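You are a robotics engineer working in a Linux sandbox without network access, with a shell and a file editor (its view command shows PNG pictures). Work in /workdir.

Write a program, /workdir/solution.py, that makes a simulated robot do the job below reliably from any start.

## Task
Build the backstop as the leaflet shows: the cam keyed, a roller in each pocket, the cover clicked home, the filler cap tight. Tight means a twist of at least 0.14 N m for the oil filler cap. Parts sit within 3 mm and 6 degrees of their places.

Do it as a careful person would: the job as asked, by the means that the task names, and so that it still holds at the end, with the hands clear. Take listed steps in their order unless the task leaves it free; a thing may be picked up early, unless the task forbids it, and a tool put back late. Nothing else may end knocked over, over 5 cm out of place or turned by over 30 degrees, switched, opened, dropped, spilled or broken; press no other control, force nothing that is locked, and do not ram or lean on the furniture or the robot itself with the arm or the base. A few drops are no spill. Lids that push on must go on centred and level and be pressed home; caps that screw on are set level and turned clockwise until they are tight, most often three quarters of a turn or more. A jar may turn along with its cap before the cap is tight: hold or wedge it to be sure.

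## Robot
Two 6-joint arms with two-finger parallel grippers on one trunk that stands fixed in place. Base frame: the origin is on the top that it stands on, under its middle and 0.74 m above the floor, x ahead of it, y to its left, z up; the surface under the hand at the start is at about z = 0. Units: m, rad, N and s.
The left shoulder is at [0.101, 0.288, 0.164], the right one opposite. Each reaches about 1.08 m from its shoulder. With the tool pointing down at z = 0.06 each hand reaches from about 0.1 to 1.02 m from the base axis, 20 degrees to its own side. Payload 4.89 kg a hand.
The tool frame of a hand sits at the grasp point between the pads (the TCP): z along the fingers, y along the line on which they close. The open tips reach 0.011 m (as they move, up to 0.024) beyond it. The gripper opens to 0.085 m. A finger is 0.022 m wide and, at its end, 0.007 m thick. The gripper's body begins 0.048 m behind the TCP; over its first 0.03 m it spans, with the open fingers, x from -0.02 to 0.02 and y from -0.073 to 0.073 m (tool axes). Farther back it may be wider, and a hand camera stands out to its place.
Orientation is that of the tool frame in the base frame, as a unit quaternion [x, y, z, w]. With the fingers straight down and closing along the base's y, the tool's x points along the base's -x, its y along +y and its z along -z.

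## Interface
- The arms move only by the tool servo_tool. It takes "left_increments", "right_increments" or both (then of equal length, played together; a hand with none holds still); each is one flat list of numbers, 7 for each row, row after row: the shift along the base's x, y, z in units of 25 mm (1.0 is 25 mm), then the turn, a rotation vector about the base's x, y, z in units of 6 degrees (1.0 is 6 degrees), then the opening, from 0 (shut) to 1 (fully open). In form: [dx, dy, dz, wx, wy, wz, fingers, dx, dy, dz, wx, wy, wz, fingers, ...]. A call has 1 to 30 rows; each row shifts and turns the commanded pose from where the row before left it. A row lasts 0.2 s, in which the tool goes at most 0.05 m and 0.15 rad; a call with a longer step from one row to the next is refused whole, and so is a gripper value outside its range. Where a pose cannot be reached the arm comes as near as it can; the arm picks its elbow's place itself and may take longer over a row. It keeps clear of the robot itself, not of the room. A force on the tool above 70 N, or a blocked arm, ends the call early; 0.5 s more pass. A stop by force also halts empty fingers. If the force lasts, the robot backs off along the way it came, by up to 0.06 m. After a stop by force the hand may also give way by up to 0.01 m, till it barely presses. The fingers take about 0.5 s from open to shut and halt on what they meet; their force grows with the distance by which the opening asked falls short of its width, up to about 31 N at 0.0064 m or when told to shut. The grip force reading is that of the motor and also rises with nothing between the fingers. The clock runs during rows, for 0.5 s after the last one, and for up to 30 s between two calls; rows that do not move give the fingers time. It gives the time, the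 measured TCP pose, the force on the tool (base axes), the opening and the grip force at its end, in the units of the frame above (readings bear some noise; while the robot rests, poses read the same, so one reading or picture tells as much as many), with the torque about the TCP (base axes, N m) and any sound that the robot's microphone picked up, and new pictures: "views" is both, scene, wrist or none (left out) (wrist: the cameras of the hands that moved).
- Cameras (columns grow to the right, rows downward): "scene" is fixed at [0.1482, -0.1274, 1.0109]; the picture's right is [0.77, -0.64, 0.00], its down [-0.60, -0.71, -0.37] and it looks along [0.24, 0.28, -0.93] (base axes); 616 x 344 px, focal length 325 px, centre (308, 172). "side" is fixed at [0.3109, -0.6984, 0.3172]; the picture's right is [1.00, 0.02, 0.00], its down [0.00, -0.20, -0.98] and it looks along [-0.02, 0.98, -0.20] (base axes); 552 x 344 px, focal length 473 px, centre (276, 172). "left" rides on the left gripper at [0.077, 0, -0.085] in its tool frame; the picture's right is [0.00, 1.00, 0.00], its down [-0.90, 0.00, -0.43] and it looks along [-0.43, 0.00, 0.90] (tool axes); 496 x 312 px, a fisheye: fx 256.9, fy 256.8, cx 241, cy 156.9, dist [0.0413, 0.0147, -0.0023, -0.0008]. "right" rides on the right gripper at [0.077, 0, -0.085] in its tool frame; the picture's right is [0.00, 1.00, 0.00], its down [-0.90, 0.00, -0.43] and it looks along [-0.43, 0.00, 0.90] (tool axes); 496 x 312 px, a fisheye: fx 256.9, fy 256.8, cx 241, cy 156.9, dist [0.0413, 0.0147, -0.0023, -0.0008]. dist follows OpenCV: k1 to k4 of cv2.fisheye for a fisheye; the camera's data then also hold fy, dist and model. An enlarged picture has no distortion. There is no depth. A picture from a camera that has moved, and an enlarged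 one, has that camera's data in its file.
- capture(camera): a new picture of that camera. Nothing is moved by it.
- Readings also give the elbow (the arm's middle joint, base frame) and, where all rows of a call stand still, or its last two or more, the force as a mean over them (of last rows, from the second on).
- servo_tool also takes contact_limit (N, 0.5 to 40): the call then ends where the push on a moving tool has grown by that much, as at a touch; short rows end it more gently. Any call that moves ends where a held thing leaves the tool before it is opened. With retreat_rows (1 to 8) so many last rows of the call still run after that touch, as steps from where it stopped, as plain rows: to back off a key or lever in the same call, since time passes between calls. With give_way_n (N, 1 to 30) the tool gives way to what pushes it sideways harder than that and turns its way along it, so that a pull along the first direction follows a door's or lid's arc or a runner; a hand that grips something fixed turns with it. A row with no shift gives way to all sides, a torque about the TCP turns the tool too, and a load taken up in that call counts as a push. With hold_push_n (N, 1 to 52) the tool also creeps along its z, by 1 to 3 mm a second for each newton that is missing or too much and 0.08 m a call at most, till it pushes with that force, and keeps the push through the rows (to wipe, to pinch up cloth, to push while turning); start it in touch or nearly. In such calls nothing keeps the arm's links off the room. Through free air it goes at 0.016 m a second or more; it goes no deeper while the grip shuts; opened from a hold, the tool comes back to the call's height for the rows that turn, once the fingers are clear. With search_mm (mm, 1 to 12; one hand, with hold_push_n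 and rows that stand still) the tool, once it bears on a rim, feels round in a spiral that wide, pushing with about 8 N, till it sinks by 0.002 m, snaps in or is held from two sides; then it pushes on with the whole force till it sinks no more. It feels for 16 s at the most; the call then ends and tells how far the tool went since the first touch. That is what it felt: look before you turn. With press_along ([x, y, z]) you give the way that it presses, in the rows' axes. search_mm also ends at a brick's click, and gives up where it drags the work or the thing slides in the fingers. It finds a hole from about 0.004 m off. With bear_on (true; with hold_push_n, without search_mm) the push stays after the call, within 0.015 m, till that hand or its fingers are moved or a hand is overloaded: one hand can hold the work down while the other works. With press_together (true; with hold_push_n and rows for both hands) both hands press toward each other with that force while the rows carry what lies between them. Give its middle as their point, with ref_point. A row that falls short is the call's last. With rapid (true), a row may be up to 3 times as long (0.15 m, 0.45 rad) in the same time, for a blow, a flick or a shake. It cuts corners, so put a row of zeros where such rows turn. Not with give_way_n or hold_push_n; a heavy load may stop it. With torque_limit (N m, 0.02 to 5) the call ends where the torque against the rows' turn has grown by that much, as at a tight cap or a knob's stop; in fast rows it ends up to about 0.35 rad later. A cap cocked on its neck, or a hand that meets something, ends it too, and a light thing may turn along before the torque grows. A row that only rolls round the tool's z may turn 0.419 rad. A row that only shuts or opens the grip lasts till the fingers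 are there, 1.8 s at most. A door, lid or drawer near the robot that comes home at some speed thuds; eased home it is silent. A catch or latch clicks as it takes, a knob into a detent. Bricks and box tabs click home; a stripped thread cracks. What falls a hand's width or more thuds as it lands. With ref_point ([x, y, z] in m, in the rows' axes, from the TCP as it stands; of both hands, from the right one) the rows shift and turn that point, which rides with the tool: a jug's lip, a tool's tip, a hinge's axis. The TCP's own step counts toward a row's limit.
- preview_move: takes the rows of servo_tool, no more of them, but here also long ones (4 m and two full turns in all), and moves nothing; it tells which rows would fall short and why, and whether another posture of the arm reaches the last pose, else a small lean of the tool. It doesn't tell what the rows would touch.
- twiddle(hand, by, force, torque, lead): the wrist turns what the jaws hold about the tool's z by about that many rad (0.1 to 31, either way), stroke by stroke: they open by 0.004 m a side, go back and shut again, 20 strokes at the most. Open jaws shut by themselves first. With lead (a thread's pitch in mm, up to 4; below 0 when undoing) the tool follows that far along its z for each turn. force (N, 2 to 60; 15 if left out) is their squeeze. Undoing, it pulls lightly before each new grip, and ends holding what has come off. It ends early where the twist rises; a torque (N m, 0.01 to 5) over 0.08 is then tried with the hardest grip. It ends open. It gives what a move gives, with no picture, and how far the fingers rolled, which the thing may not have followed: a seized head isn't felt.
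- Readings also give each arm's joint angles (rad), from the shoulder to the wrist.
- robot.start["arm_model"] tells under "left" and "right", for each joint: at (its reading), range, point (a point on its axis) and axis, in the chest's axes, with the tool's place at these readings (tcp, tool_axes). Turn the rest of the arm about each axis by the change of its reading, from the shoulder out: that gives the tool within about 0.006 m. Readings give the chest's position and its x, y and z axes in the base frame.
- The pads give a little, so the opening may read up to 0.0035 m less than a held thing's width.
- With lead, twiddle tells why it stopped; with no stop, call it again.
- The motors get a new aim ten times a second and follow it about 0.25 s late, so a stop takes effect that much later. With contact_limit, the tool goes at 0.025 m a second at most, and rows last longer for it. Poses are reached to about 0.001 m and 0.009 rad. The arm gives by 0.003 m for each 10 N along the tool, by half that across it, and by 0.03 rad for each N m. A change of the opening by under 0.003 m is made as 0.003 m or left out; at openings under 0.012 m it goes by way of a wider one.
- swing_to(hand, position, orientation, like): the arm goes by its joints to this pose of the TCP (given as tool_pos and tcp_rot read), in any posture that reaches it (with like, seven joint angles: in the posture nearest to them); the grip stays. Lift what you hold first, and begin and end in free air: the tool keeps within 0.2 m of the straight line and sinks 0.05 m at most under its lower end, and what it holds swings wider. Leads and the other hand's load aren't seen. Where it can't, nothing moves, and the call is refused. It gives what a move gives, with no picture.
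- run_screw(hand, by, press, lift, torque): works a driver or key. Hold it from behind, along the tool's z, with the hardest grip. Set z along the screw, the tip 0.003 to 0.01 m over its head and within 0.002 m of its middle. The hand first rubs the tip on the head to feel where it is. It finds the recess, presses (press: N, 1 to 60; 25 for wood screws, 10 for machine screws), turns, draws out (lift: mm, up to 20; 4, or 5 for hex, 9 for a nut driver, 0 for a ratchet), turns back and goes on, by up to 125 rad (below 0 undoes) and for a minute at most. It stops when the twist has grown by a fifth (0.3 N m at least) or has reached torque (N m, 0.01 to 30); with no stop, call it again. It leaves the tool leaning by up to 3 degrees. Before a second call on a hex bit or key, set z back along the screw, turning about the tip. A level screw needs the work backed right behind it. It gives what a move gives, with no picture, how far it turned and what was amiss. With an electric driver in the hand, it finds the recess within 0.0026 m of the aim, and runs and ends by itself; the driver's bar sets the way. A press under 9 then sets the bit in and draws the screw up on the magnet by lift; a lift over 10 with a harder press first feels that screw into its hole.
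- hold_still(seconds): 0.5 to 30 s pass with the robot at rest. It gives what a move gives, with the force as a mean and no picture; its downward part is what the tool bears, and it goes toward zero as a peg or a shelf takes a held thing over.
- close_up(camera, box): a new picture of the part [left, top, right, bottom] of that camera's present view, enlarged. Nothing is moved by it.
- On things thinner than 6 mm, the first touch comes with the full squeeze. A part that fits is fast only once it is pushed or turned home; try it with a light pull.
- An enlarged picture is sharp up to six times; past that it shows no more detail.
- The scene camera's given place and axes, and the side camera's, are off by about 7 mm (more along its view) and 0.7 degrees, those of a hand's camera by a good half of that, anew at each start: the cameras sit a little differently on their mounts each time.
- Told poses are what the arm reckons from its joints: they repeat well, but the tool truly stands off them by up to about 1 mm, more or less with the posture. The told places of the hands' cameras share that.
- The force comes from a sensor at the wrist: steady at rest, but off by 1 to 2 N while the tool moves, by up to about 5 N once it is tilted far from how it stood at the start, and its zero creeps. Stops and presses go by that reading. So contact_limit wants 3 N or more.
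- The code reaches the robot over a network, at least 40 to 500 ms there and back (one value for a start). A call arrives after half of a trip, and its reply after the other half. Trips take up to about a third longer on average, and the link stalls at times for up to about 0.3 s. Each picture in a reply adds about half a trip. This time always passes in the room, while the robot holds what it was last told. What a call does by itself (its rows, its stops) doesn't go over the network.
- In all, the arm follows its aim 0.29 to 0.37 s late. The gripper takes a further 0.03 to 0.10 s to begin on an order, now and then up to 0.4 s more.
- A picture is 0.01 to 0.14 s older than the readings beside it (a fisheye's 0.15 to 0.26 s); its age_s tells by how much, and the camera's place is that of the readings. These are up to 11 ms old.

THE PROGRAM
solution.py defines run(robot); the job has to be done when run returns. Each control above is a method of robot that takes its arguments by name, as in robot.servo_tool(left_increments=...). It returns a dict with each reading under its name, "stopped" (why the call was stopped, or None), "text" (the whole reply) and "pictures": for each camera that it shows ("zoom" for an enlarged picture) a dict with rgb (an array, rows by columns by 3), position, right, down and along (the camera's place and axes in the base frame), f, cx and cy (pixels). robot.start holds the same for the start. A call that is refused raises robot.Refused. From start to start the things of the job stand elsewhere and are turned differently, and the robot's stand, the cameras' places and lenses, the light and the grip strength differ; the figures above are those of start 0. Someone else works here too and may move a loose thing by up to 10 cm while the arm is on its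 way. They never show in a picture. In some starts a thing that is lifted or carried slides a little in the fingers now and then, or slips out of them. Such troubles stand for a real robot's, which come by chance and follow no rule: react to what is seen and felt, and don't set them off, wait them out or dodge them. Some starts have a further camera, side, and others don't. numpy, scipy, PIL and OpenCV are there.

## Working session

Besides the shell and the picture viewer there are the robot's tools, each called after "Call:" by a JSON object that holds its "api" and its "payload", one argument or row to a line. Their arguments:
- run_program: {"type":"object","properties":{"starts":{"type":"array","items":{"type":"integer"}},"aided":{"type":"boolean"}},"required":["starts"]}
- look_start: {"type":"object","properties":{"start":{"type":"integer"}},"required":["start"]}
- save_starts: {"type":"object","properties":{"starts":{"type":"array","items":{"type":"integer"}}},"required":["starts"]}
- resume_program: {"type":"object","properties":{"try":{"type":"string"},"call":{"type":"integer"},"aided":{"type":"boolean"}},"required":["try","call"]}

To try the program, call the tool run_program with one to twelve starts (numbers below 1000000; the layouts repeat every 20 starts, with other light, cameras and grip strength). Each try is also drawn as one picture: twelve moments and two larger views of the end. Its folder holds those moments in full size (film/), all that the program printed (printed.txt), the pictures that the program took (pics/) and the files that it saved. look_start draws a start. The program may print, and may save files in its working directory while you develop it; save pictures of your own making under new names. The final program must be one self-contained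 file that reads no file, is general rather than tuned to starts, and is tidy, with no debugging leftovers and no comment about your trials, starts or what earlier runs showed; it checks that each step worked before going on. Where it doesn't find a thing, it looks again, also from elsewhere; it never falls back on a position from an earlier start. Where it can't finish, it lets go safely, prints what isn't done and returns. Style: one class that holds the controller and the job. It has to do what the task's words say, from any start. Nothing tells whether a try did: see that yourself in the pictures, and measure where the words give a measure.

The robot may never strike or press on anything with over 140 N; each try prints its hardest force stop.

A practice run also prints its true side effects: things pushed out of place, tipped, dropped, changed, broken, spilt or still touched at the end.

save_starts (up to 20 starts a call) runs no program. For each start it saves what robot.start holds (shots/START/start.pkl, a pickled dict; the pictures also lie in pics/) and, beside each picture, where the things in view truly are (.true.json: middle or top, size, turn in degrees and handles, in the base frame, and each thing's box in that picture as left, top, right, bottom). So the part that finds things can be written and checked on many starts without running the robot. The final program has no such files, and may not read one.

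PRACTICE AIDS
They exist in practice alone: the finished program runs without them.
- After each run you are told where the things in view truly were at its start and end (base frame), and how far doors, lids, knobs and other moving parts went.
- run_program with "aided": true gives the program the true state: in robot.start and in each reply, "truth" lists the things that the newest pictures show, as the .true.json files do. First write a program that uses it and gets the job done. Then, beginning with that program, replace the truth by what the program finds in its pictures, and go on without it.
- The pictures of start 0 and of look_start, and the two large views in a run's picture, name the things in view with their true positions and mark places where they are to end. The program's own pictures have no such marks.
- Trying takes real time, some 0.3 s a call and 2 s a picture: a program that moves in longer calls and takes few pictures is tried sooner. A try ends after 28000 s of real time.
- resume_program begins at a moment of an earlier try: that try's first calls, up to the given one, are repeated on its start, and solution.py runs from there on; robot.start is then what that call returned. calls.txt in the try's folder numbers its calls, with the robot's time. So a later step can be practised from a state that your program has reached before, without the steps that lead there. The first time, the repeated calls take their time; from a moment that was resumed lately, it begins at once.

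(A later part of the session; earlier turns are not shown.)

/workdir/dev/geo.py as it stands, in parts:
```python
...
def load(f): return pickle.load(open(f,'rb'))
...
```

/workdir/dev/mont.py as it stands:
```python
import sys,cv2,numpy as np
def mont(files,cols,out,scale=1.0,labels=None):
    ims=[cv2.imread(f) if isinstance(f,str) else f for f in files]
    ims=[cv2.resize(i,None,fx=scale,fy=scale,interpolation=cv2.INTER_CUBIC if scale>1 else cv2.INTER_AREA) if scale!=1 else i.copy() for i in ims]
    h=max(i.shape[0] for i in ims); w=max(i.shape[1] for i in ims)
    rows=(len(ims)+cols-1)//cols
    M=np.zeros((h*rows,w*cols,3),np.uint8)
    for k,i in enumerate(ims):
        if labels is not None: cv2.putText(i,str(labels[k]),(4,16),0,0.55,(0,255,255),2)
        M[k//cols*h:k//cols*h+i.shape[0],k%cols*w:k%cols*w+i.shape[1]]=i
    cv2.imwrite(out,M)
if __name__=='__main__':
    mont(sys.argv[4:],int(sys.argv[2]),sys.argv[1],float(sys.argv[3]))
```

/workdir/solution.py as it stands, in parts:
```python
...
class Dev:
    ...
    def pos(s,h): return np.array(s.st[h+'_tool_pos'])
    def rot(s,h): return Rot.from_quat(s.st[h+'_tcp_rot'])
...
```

```bash
cd /workdir; python - <<'E'
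import json,glob,pickle,numpy as np,cv2,sys
sys.path.insert(0,'dev')
from mont import mont
ims=[]
for s in range(20):
    T={}
    for f in glob.glob(f'shots/{s}/pics/*.true.json'):
        for t in json.load(open(f))['things']: T[(t['name'],tuple(t['centre']))]=t
    im=np.full((300,330,3),60,np.uint8)
    px=lambda x,y:(int(165-y*250),int(250-x*250))
    for (n,c),t in T.items():
        col={'star':(255,255,255),'blac':(0,255,255),'clut':(255,200,0),'oil ':(0,0,255)}.get(n[:4],(150,150,150))
        if 'cover' in n: col=(150,150,0)
        if 'leaflet' in n or 'brush' in n:
            a=np.radians(t['yaw']); u=np.array([np.cos(a),np.sin(a)])*t['size'][0]/2; v=np.array([-np.sin(a),np.cos(a)])*t['size'][1]/2
            cv2.polylines(im,[np.array([px(*(np.array(c[:2])+i*u+j*v)) for i,j in((1,1),(1,-1),(-1,-1),(-1,1))])],True,col,1)
        else: cv2.circle(im,px(*c[:2]),max(2,int(t['size'][0]*125)),col,-1 if t['tilt']<10 else 1)
        if 'key' in n: cv2.rectangle(im,px(c[0]-.04-.06,c[1]-.12-.066),px(c[0]-.04+.06,c[1]-.12+.066),(200,200,200),1)
    st=pickle.load(open(f'shots/{s}/start.pkl','rb'))
    for h in('left','right'):
        cv2.drawMarker(im,px(*st[h+'_tool_pos'][:2]),(0,255,0),0,8)
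    for y in(-.42,.42): cv2.circle(im,px(.06,y),19,(255,0,255),1)
    cv2.circle(im,px(0,0),11,(255,0,255),1)
    ims.append(im)
mont(ims,5,'dev/a.png',1.0,list(range(20)))
print(st['arm_model']['left']); print([k for k in st])
E
```

```text
{'at': [-0.15115, 0.0082, 0.0, 1.5125, 1.52071, 1.57097, -0.14853], 'range': [[-2.96706, 2.96706], [-1.65806, 1.95477], [0.0, 0.0], [0.03491, 2.86234], [-1.15192, 4.76475], [-2.96706, 2.96706], [-3.05433, 3.05433]], 'point': [[0.06, 0.42, 0.0], [0.0808, 0.2836, 0.0], [0.0808, 0.2836, 0.0], [0.0645, 0.4136, 0.425], [0.4516, 0.4726, 0.4446], [0.4707, 0.347, 0.4446], [0.5695, 0.3621, 0.3446]], 'axis': [[0.0, 0.0, -1.0], [-0.1506, 0.9886, 0.0], [0.0, 0.0, 0.0], [-0.1506, 0.9886, 0.0], [0.1506, -0.9886, 0.0], [0.9886, 0.1506, -0.0002], [0.0002, -0.0002, 1.0]], 'slides': [False, False, False, False, False, False, False], 'tcp': [0.5695, 0.3621, 0.2025], 'tool_axes': [[-1.0, -0.0027, 0.0002], [-0.0027, 1.0, 0.0002], [-0.0002, 0.0002, -1.0]]}
['stopped', 'text', 'clock', 'left_tool_pos', 'left_tcp_rot', 'left_ft_force', 'left_torque', 'left_opening', 'left_grip_force', 'left_joint angles', 'left_elbow', 'right_tool_pos', 'right_tcp_rot', 'right_ft_force', 'right_torque', 'right_opening', 'right_grip_force', 'right_joint angles', 'right_elbow', 'chest position', 'chest axes', 'pictures', 'arm_model']
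```

View /workdir/dev/a.png

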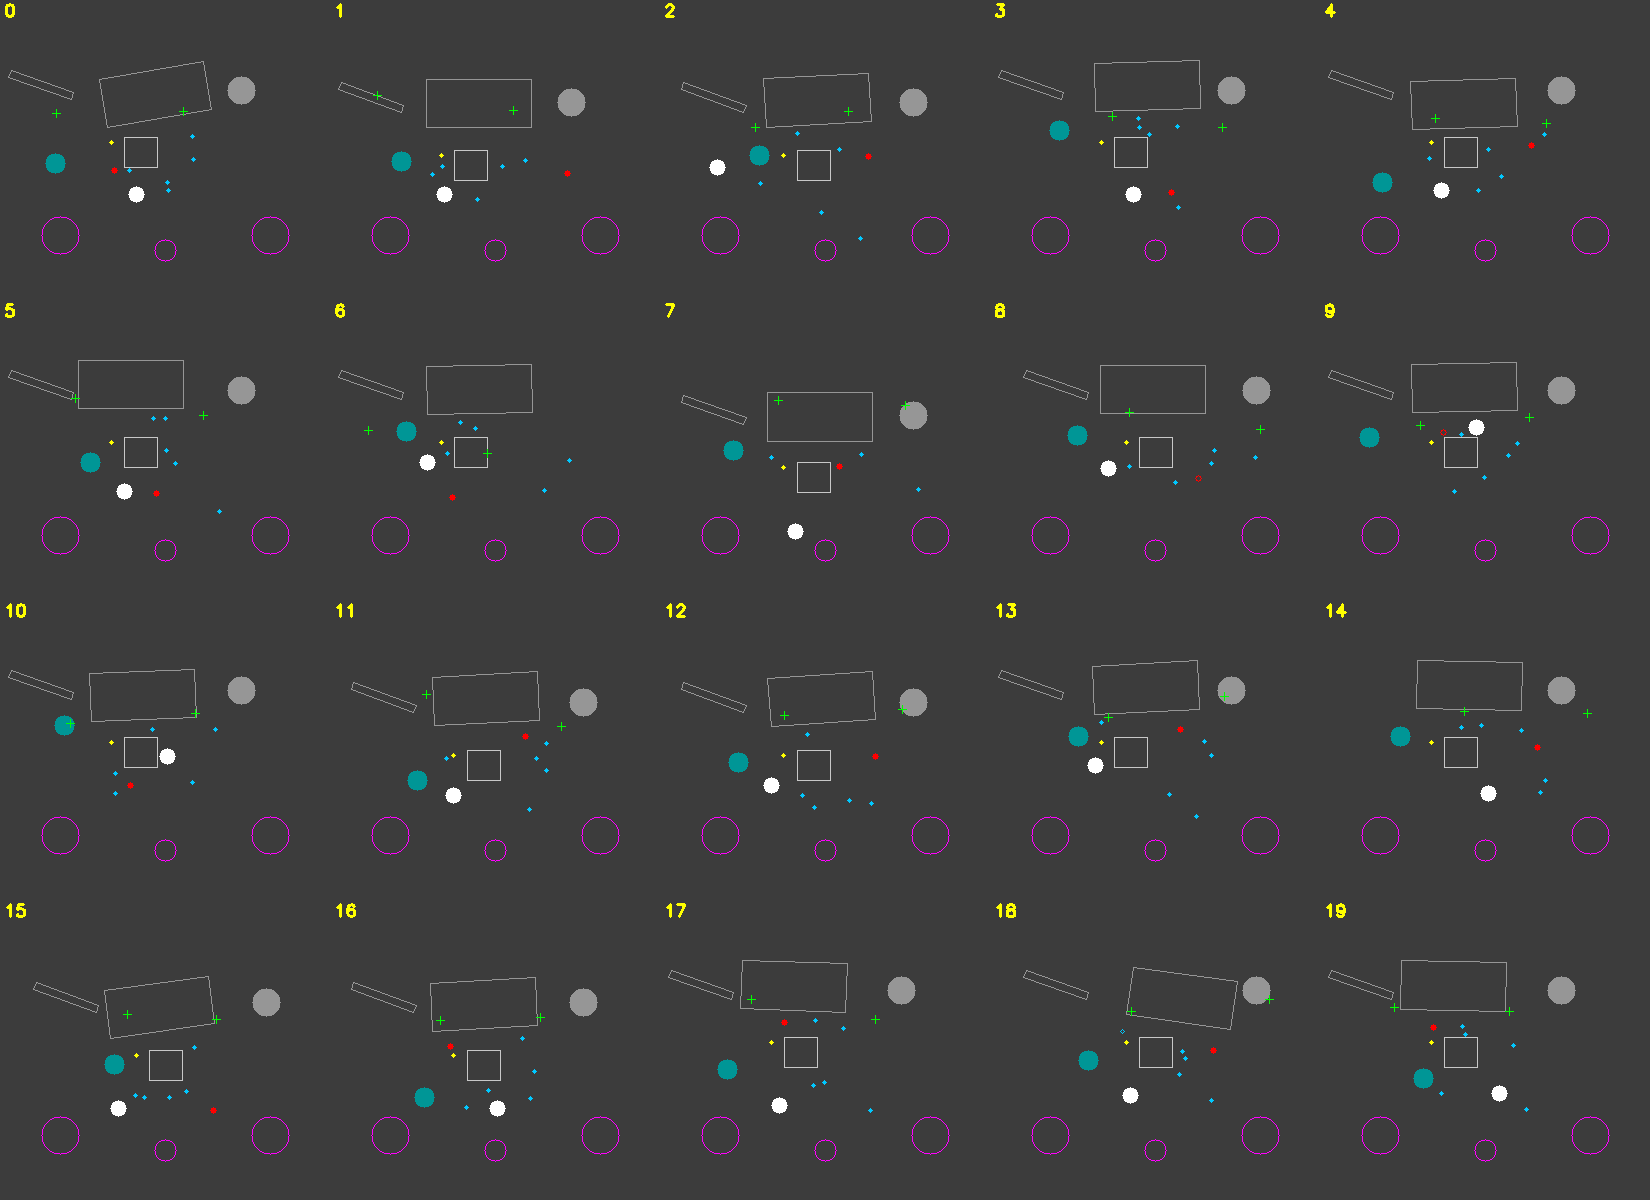

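```bash
cd /workdir; python - <<'E'
import pickle,numpy as np
from scipy.spatial.transform import Rotation as Rot
np.set_printoptions(precision=4,suppress=True,linewidth=200)
for s in range(0,20,2):
    st=pickle.load(open(f'shots/{s}/start.pkl','rb'))
    for h in ('left','right')[s//2%2:s//2%2+1]:
        p=st['pictures'][h]; R=Rot.from_quat(st[h+'_tcp_rot'])
        print(s,h,st[h+'_tcp_rot'],R.inv().apply(p['position']-st[h+'_tool_pos']),R.inv().apply(p['along']),p['rgb'].shape,p['f'],p.get('fy'),p['cx'],p['cy'],p.get('dist'),list(st['pictures']), st['arm_model'][h]['point'][0])
print({k:(v if k!='rgb' else 0) for k,v in p.items()})
z=pickle.load(open('runs/003_start0/'+sorted(__import__('os').listdir('runs/003_start0'))[-1],'rb')); print({k:(v if k!='rgb' else v.shape) for k,v in z.items()})
print(st['arm_model']['right'])
E
python dev/mont.py dev/a.png 3 1 shots/{1,7,9,17,18,2}/pics/000_side.png 2>&1 | tail -1; ls shots/*/pics/000_side.png
```

```text
0 left [0.0, 1.0, 0.0, 0.0] [ 0.0765  0.0007 -0.0847] [-0.4288 -0.001   0.9034] (312, 496, 3) 256.9 256.8 241.0 156.9 [ 0.0413  0.0147 -0.0023 -0.0008] ['scene', 'right', 'left', 'side'] [0.06, 0.42, 0.0]
2 right [0.0, 1.0, 0.0, 0.001] [ 0.0772 -0.0007 -0.085 ] [-0.4305 -0.0003  0.9026] (312, 496, 3) 256.9 256.8 241.0 156.9 [ 0.0413  0.0147 -0.0023 -0.0008] ['scene', 'right', 'left', 'side'] [0.06, -0.42, 0.0]
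4 left [0.0, 1.0, 0.0, 0.0] [ 0.0778  0.0009 -0.0847] [-0.4295 -0.0008  0.9031] (312, 496, 3) 256.9 256.8 241.0 156.9 [ 0.0413  0.0147 -0.0023 -0.0008] ['scene', 'right', 'left', 'side'] [0.06, 0.42, 0.0]
6 right [0.0, 1.0, 0.0, 0.001] [ 0.0775  0.0002 -0.085 ] [-0.4299  0.0001  0.903 ] (312, 496, 3) 256.9 256.8 241.0 156.9 [ 0.0413  0.0147 -0.0023 -0.0008] ['scene', 'right', 'left', 'side'] [0.06, -0.42, 0.0]
8 left [0.0, 1.0, 0.0, 0.0] [ 0.078  -0.0007 -0.0842] [-0.4295  0.0002  0.9031] (312, 496, 3) 256.9 256.8 241.0 156.9 [ 0.0413  0.0147 -0.0023 -0.0008] ['scene', 'right', 'left', 'side'] [0.06, 0.42, 0.0]
10 right [0.0, 1.0, 0.0, 0.0] [ 0.0769 -0.0015 -0.0846] [-0.4326 -0.0004  0.9016] (312, 496, 3) 256.9 256.8 241.0 156.9 [ 0.0413  0.0147 -0.0023 -0.0008] ['scene', 'right', 'left', 'side'] [0.06, -0.42, 0.0]
12 left [0.0, 1.0, 0.0, 0.001] [ 0.077  -0.0005 -0.0849] [-0.4301  0.      0.9029] (312, 496, 3) 256.9 256.8 241.0 156.9 [ 0.0413  0.0147 -0.0023 -0.0008] ['scene', 'right', 'left', 'side'] [0.06, 0.42, 0.0]
14 right [0.0, 1.0, 0.0, 0.0] [ 0.0773 -0.0007 -0.0843] [-0.4292  0.0002  0.9032] (312, 496, 3) 256.9 256.8 241.0 156.9 [ 0.0413  0.0147 -0.0023 -0.0008] ['scene', 'right', 'left', 'side'] [0.06, -0.42, 0.0]
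16 left [0.0, 1.0, 0.0, 0.0] [ 0.0777  0.0006 -0.0847] [-0.4312 -0.0007  0.9023] (312, 496, 3) 256.9 256.8 241.0 156.9 [ 0.0413  0.0147 -0.0023 -0.0008] ['scene', 'right', 'left', 'side'] [0.06, 0.42, 0.0]
18 right [0.0, 1.0, -0.001, 0.001] [ 0.0774 -0.0006 -0.0846] [-0.4304 -0.0003  0.9027] (312, 496, 3) 256.9 256.8 241.0 156.9 [ 0.0413  0.0147 -0.0023 -0.0008] ['scene', 'right', 'left', 'side'] [0.06, -0.42, 0.0]
{'position': array([ 0.5244, -0.4564,  0.377 ]), 'right': array([ 0.0005,  1.    , -0.0021]), 'down': array([0.9018, 0.0005, 0.4321]), 'along': array([ 0.4322, -0.0021, -0.9018]), 'f': 256.9, 'cx': 241.0, 'cy': 156.9, 'fy': 256.8, 'dist': array([ 0.0413,  0.0147, -0.0023, -0.0008]), 'model': 'fisheye', 'age_s': 0.226, 'rgb': 0}
{'position': array([0.2731, 0.301 , 0.2841]), 'right': array([-0.0047,  1.    ,  0.0007]), 'down': array([0.9026, 0.0039, 0.4306]), 'along': array([ 0.4306,  0.0027, -0.9026]), 'f': 256.9, 'cx': 241.0, 'cy': 156.9, 'fy': 256.8, 'dist': array([ 0.0413,  0.0147, -0.0023, -0.0008]), 'model': 'fisheye', 'age_s': 0.183, 'rgb': (312, 496, 3), 'tag': 'fingers', 'hand': 'left', 'tool_pos': [0.3498, 0.3009, 0.1998], 'tool_rot': [-0.002, 1.0, 0.001, 0.001], 'opening': 0.0, 'joints': [-0.051, -0.48, 0.0, 2.307, 1.829, 1.573, -0.047]}
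{'at': [-0.3159, 0.08779, 0.0, 1.61844, 1.70903, 1.57115, -0.31573], 'range': [[-2.96706, 2.96706], [-1.65806, 1.95477], [0.0, 0.0], [0.03491, 2.86234], [-1.15192, 4.76475], [-2.96706, 2.96706], [-3.05433, 3.05433]], 'point': [[0.06, -0.42, 0.0], [0.1029, -0.2888, 0.0], [0.1029, -0.2888, 0.0], [0.0976, -0.4249, 0.4234], [0.4668, -0.5456, 0.3704], [0.5062, -0.4249, 0.3704], [0.6015, -0.4561, 0.2707]], 'axis': [[0.0, 0.0, 1.0], [0.3107, 0.9505, 0.0], [0.0, 0.0, 0.0], [0.3107, 0.9505, 0.0], [-0.3107, -0.9505, 0.0], [-0.9505, 0.3107, -0.0028], [0.0025, -0.0012, -1.0]], 'slides': [False, False, False, False, False, False, False], 'tcp': [0.6019, -0.4562, 0.1287], 'tool_axes': [[-1.0, 0.0001, -0.0025], [0.0001, 1.0, -0.0012], [0.0025, -0.0012, -1.0]]}
shots/0/pics/000_side.png
shots/1/pics/000_side.png
shots/10/pics/000_side.png
shots/11/pics/000_side.png
shots/12/pics/000_side.png
shots/13/pics/000_side.png
shots/14/pics/000_side.png
shots/15/pics/000_side.png
shots/16/pics/000_side.png
shots/17/pics/000_side.png
shots/18/pics/000_side.png
shots/19/pics/000_side.png
shots/2/pics/000_side.png
shots/3/pics/000_side.png
shots/4/pics/000_side.png
shots/5/pics/000_side.png
shots/6/pics/000_side.png
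shots/7/pics/000_side.png
shots/8/pics/000_side.png
shots/9/pics/000_side.png
```

View /workdir/dev/a.png

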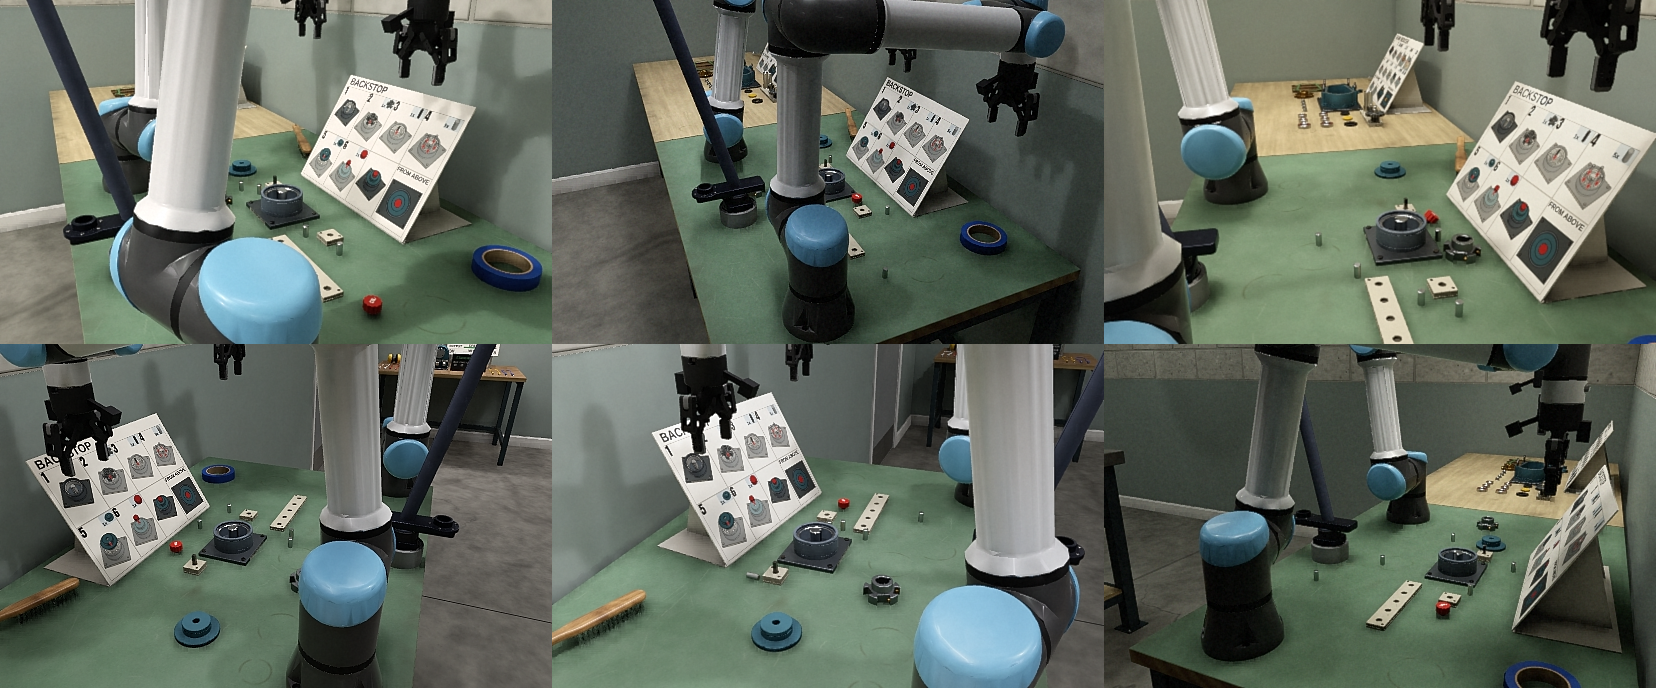

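```bash
cd /workdir; cat > dev/collect.py <<'E'
import numpy as np, cv2, pickle
from types import SimpleNamespace as NS
from scipy.spatial.transform import Rotation as Rot
DOWN = Rot.from_quat([0,1,0,0]); MOUNT=np.array([0.077,0,-0.0846]); PITCH=25.45
def ori(yaw,tilt): return Rot.from_euler('ZY',[yaw,tilt],degrees=True)*DOWN
class C:
    def __init__(s,robot):
        s.r=robot; s.st=robot.start; s.n=0; s.views=[]; s.truth=list(robot.start['truth'])
        s.arm={h:NS(name=h,side=sd,pos=np.array(s.st[h+'_tool_pos']),rot=Rot.from_quat(s.st[h+'_tcp_rot']),yaw=0.,tilt=0.,op=1.) for h,sd in(('left',1),('right',-1))}
    def move(s,a,pos,yaw=None,tilt=None,rest=0,step=0.04):
        yaw=a.yaw if yaw is None else yaw; tilt=a.tilt if tilt is None else tilt; pos=np.array(pos,float)
        n=int(max(1,np.ceil(np.linalg.norm(pos-a.pos)/step),np.ceil(np.hypot(yaw-a.yaw,tilt-a.tilt)/7.5)))
        p0,y0,t0=a.pos,a.yaw,a.tilt; rows=[]
        for k in np.arange(1,n+1)/n:
            p=p0+(pos-p0)*k; R=ori(y0+(yaw-y0)*k,t0+(tilt-t0)*k)
            rows.append([*(p-a.pos)/0.025,*(R*a.rot.inv()).as_rotvec(degrees=True)/6,a.op]); a.pos,a.rot=p,R
        a.yaw,a.tilt=yaw,tilt; rows+=[[0]*6+[a.op]]*rest
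        for i in range(0,len(rows),30):
            s.st=s.r.servo_tool(**{a.name+'_increments':np.ravel(rows[i:i+30]).tolist()})
            if s.st['stopped']: print('STOP',s.st['stopped'],pos,yaw,tilt)
        e=np.array(s.st[a.name+'_tool_pos'])-pos; er=(Rot.from_quat(s.st[a.name+'_tcp_rot'])*a.rot.inv()).magnitude()
        if np.linalg.norm(e)>0.003 or er>0.03:
            print('OFF',a.name,pos,yaw,tilt,e.round(4),round(er,3),[l[:200] for l in s.st['text'].split('\n') if not l.startswith(('left','right','chest','clock'))])
            a.pos=np.array(s.st[a.name+'_tool_pos']); a.rot=Rot.from_quat(s.st[a.name+'_tcp_rot'])
    def look(s,a,target,cam,yaw,tilt,half,tag):
        R=ori(yaw,tilt); s.move(a,np.array(cam)-R.apply(MOUNT),yaw,tilt,rest=2)
        M=(R*Rot.from_euler('y',-PITCH,degrees=True)).apply([[0,1,0],[-1,0,0],[0,0,1]])
        q=M@(np.array(target)-cam); r=np.hypot(q[0],q[1]); th=np.arctan2(r,q[2]); u=241+256.9*th*(1+.0413*th*th)*q[0]/max(r,1e-9); v=156.9+256.9*th*(1+.0413*th*th)*q[1]/max(r,1e-9)
        b=int(256.9*np.arctan(half/np.linalg.norm(q))); u=int(np.clip(u,b,496-b)); v=int(np.clip(v,b,312-b))
        r=s.r.close_up(camera=a.name,box=[u-b,v-b,u+b,v+b]); p=dict(r['pictures']['zoom'])
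        p.update(tag=tag,hand=a.name,tool_pos=s.st[a.name+'_tool_pos'],tool_rot=s.st[a.name+'_tcp_rot'],truth=r.get('truth'),yaw=yaw,tilt=tilt,target=np.array(target),joints=s.st[a.name+'_joint angles'])
        s.views.append(p); return p
def run(robot):
    c=C(robot); T={}
    def learn(tr):
        for t in tr or []:
            if not any(k[0]==t['name'] and np.hypot(k[1]-t['centre'][0],k[2]-t['centre'][1])<0.005 for k in T): T[(t['name'],*t['centre'][:2])]=t
    learn(robot.start['truth'])
    for a in c.arm.values():
        c.move(a,[a.pos[0],a.pos[1],0.36]); 
    for a in sorted(c.arm.values(),key=lambda a:-a.side*a.pos[1]): c.move(a,[0.42,0.5*a.side,0.36],0,0)
    for a in c.arm.values():
        for x,cx,y in((0.45,0.44,0.36),(0.45,0.44,0.11),(0.17,0.24,0.11),(0.2,0.26,0.36)):
            learn(c.look(a,[x,y*a.side,0],[cx,(y+0.07)*a.side,0.46],90*a.side,PITCH,0.18,'survey')['truth'])
        c.move(a,[0.42,0.5*a.side,0.36],0,0)
    key=[t for t in T.values() if 'key' in t['name']][0]; H=np.array([key['centre'][0]-.04+0.003,key['centre'][1]-.12-0.004,0.046])
    for a in c.arm.values():
        c.move(a,[H[0]-0.03,H[1],0.33],90*a.side,0)
        for yaw,lean in((90,0),(90,25),(0,25),(0,0),(-90,0),(-90,25)):
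            yaw*=a.side; al=ori(yaw,-lean).apply([0,0,1])
            c.look(a,H,H-al*0.21,yaw,PITCH-lean,0.066,'housing')
        for t in list(T.values()):
            p=np.array(t['centre'])
            if any(w in t['name'] for w in('leaflet','brush','tape')) or p[1]*a.side<0 or abs(p[1])>0.6: continue
            yaw=90*a.side if p[0]>H[0]+0.05 else 0
            big='cam' in t['name'] or 'cover' in t['name']
            c.look(a,p,[p[0]+0.003,p[1]-0.002,0.25],yaw,PITCH,0.07 if big else 0.045,t['name'].split()[-1])
        c.move(a,[a.pos[0],a.pos[1],0.33]); c.move(a,[0.42,0.5*a.side,0.36],0,0)
    pickle.dump(dict(views=c.views,truth=list(T.values()),H=H-[0.003,-0.004,0]),open('data.pkl','wb'))
E
cp dev/collect.py solution.py
```

```text
(no output)
```

Call:
{"api": "run_program", "payload": {
  "starts": [27,38],
  "aided": true
}}

```text
start 27: the program ran to its end; ended at 119 s after 70 calls; force stops 0; side effects: none; picture: runs/015_start27/film.png
truly, at the start (base frame, m): star cam middle [0.075, 0.119, 0.017], turned -58.0 degrees; black shaft key middle [0.33, 0.165, 0.022], turned -90.0 degrees; clutch roller middle [0.369, 0.213, 0.013], turned 39.0 degrees; clutch roller middle [0.383, -0.145, 0.013], turned 48.0 degrees; clutch roller middle [0.095, -0.145, 0.013], turned -88.0 degrees; clutch roller middle [0.142, -0.293, 0.013], turned -54.0 degrees; clutch roller middle [0.244, -0.374, 0.013], turned 94.0 degrees; backstop cover middle [0.398, 0.365, 0.014], turned 122.0 degrees; oil filler cap middle [0.333, -0.057, 0.012], turned 103.0 degrees; masking tape middle [0.54, -0.355, 0.013], turned -90.0 degrees; backstop leaflet middle [0.532, 0.021, 0.133], turned -90.0 degrees; wire brush middle [0.56, 0.445, 0.02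], turned -110.0 degrees
truly, at the end (base frame, m): star cam middle [0.075, 0.119, 0.017], turned -58.0 degrees; black shaft key middle [0.33, 0.165, 0.022], turned -90.0 degrees; clutch roller middle [0.369, 0.213, 0.013], turned 39.0 degrees; clutch roller middle [0.383, -0.145, 0.013], turned 48.0 degrees; clutch roller middle [0.095, -0.145, 0.013], turned -88.0 degrees; clutch roller middle [0.142, -0.293, 0.013], turned -54.0 degrees; clutch roller middle [0.244, -0.374, 0.013], turned 94.0 degrees; backstop cover middle [0.398, 0.365, 0.014], turned 122.0 degrees; oil filler cap middle [0.333, -0.057, 0.012], turned 103.0 degrees; wire brush middle [0.56, 0.445, 0.02], turned -110.0 degrees; masking tape middle [0.54, -0.355, 0.013], turned -90.0 degrees

start 38: the program ran to its end; ended at 129 s after 70 calls; force stops 0; side effects: none; picture: runs/015_start38/film.png
truly, at the start (base frame, m): star cam middle [0.219, 0.1, 0.017], turned -50.0 degrees; black shaft key middle [0.43, 0.115, 0.022], turned -90.0 degrees; clutch roller middle [0.473, 0.13, 0.006], turned -95.0 degrees; clutch roller middle [0.304, -0.096, 0.013], turned -158.0 degrees; clutch roller middle [0.198, -0.227, 0.013], turned -123.0 degrees; clutch roller middle [0.365, -0.122, 0.013], turned -99.0 degrees; clutch roller middle [0.395, -0.108, 0.013], turned 92.0 degrees; backstop cover middle [0.359, 0.265, 0.014], turned -77.0 degrees; oil filler cap middle [0.399, -0.235, 0.012], turned 137.0 degrees; masking tape middle [0.64, -0.405, 0.013], turned -90.0 degrees; backstop leaflet middle [0.607, -0.108, 0.133], turned -98.0 degrees; wire brush middle [0.66, 0.395, 0.02], turned -110.0 degrees
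truly, at the end (base frame, m): star cam middle [0.219, 0.1, 0.017], turned -50.0 degrees; black shaft key middle [0.43, 0.115, 0.022], turned -90.0 degrees; clutch roller middle [0.473, 0.13, 0.006], turned -95.0 degrees; clutch roller middle [0.304, -0.096, 0.013], turned -158.0 degrees; clutch roller middle [0.198, -0.227, 0.013], turned -123.0 degrees; clutch roller middle [0.365, -0.122, 0.013], turned -99.0 degrees; clutch roller middle [0.395, -0.108, 0.013], turned 92.0 degrees; backstop cover middle [0.359, 0.265, 0.014], turned -77.0 degrees; oil filler cap middle [0.399, -0.235, 0.012], turned 137.0 degrees; masking tape middle [0.64, -0.405, 0.013], turned -90.0 degrees; wire brush middle [0.66, 0.395, 0.02], turned -110.0 degrees
```

```bash
cd /workdir; ls runs | tail -3
```

```text
014_start0
015_start27
015_start38
```

```bash
cd /workdir; cat runs/015_start*/printed.txt; cat > dev/dshow.py <<'E'
import sys,pickle,cv2
sys.path.insert(0,'/workdir/dev')
from mont import mont
out,cols,scale,tags=sys.argv[1],int(sys.argv[2]),float(sys.argv[3]),sys.argv[4].split(',')
ims=[];lab=[]
for f in sys.argv[5:]:
    d=pickle.load(open(f+'/data.pkl','rb'))
    for i,v in enumerate(d['views']):
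        if v['tag'] in tags or tags==['all']: ims.append(cv2.cvtColor(v['rgb'],cv2.COLOR_RGB2BGR)); lab.append(f.split('start')[-1]+':'+str(i))
mont(ims,cols,out,scale,lab)
E
python dev/dshow.py dev/a.png 4 0.75 survey runs/015_start27 runs/015_start38
```

```text
(no output)
```

View /workdir/dev/a.png

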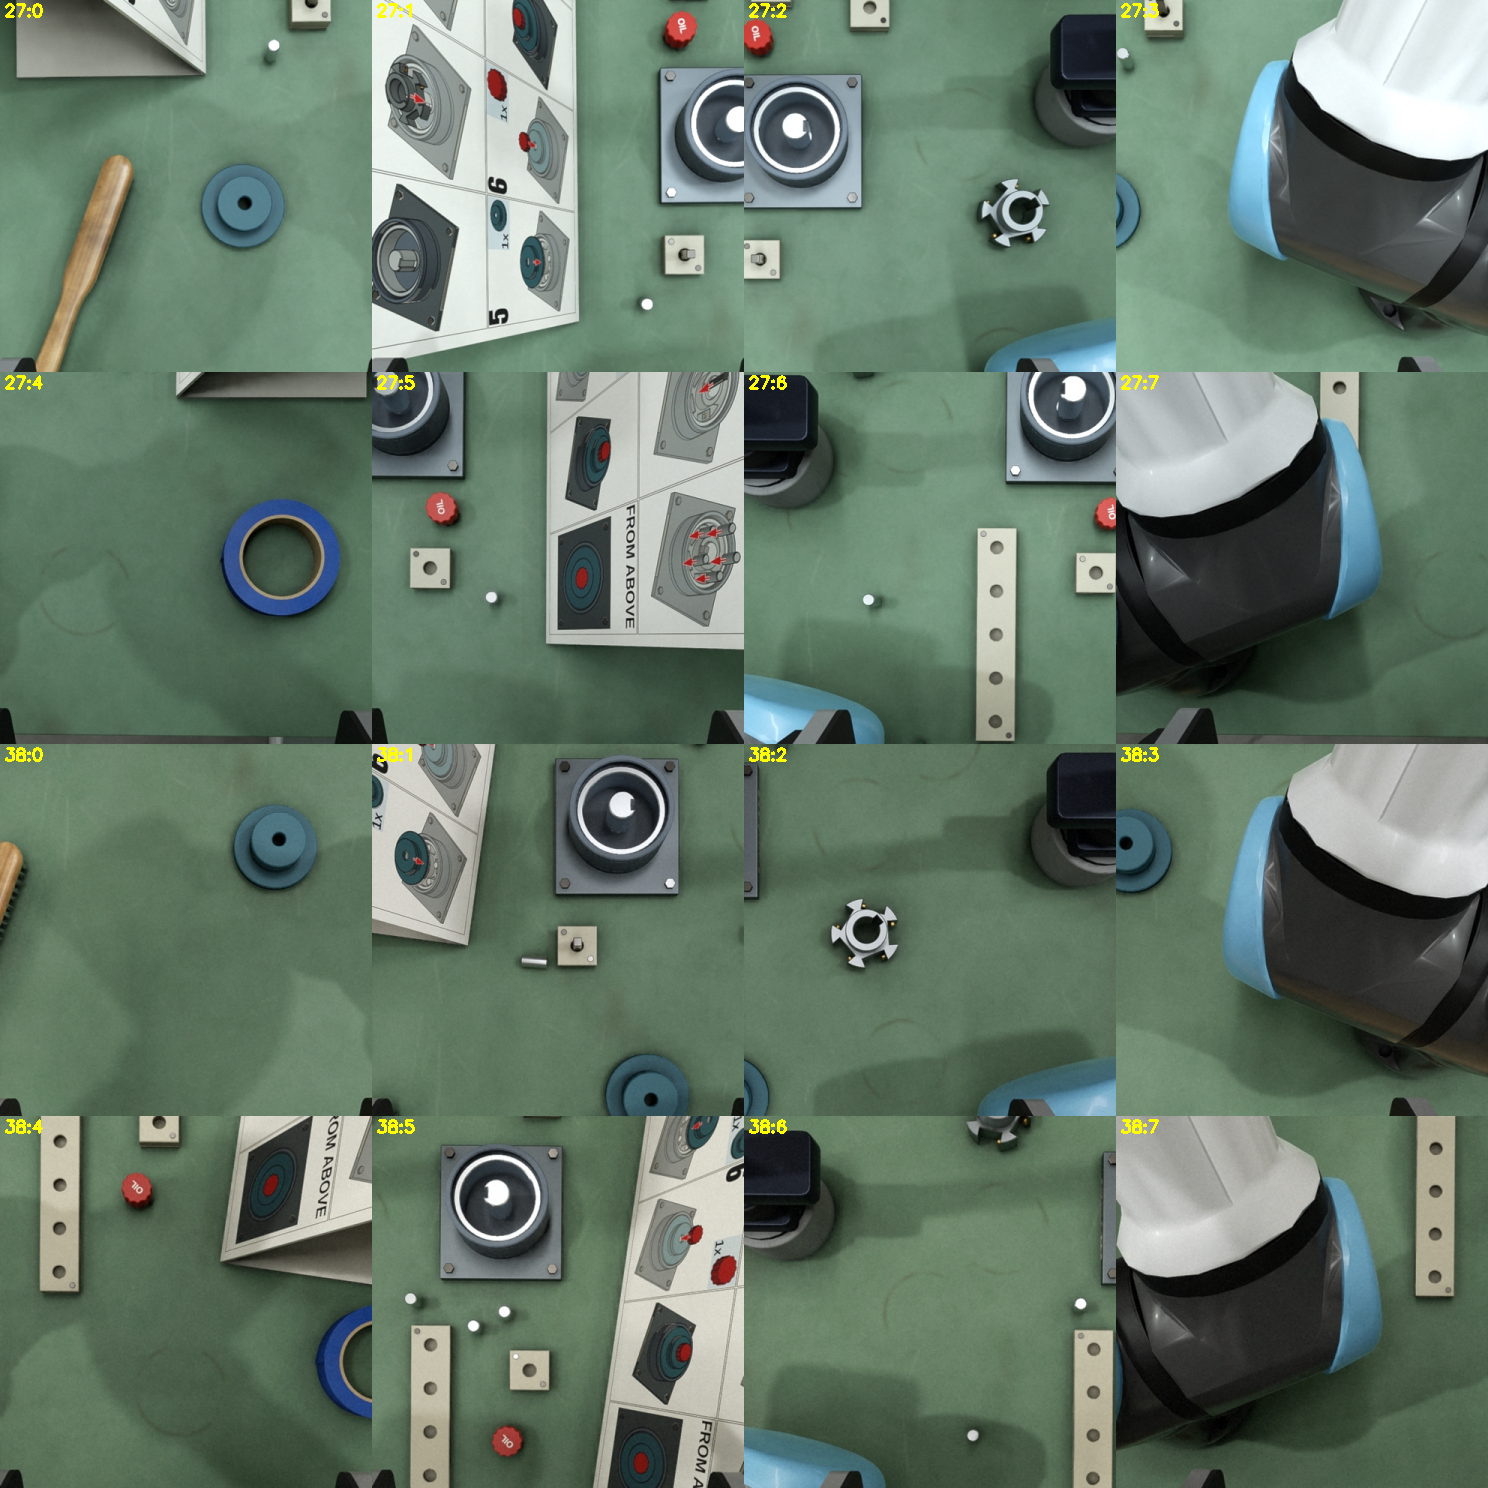

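```bash
cd /workdir; python dev/dshow.py dev/a.png 6 0.55 cam,key,roller,cover,cap runs/015_start27 runs/015_start38; python dev/dshow.py dev/b.png 6 0.5 housing runs/015_start27
```

```text
(no output)
```

View /workdir/dev/a.png

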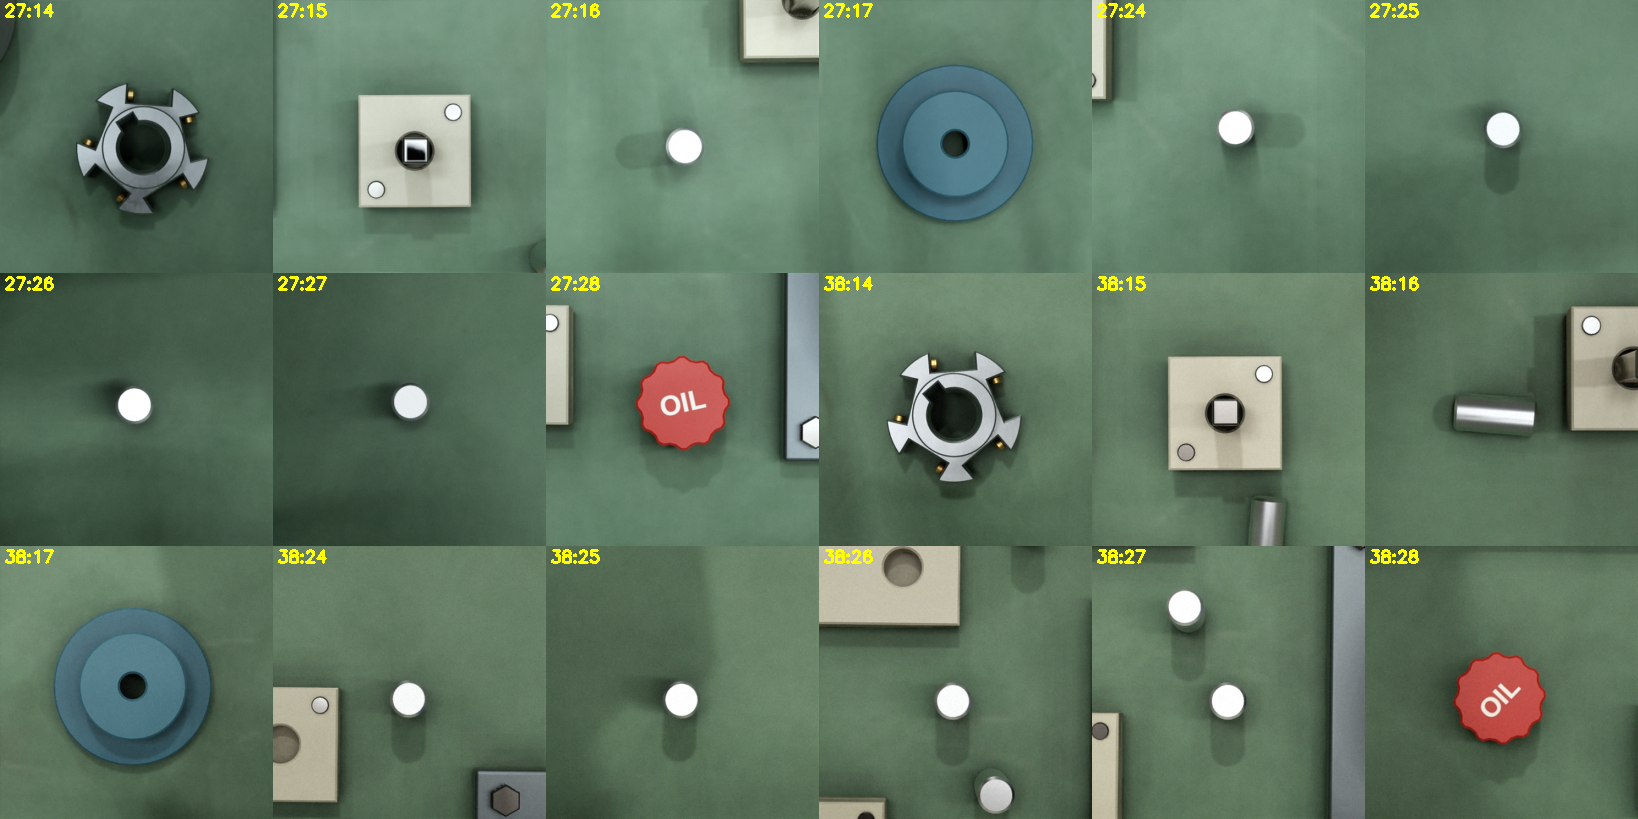

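View /workdir/dev/b.png

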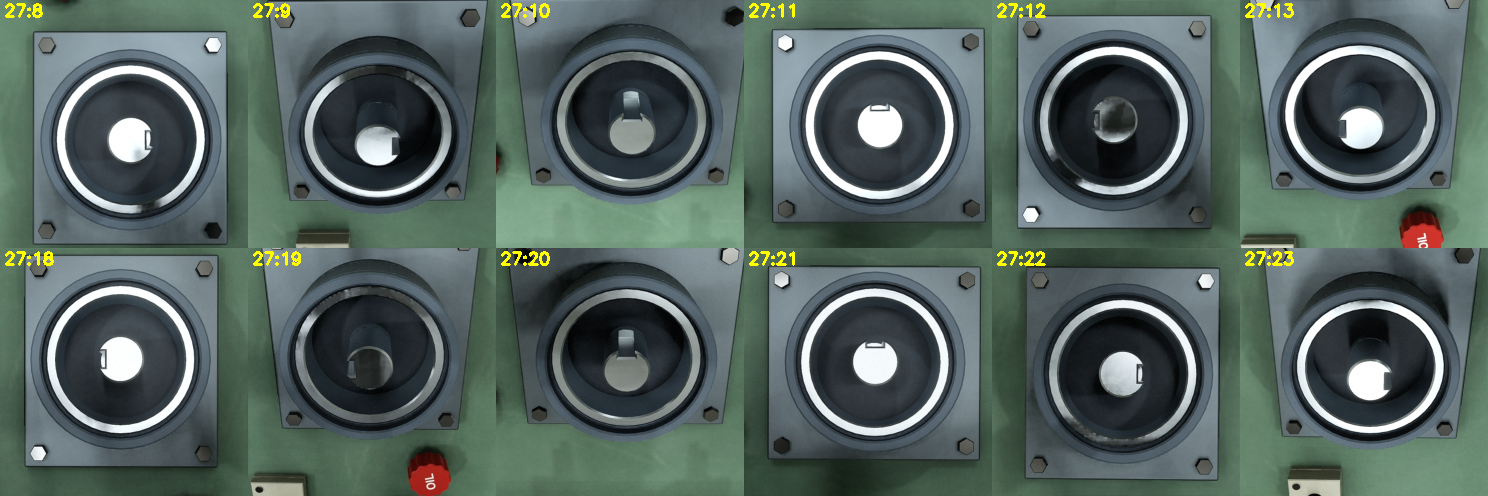

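```bash
cd /workdir; sed -i 's/,(0.2,0.26,0.36)):/):/' dev/collect.py; cp dev/collect.py solution.py
```

```text
(no output)
```

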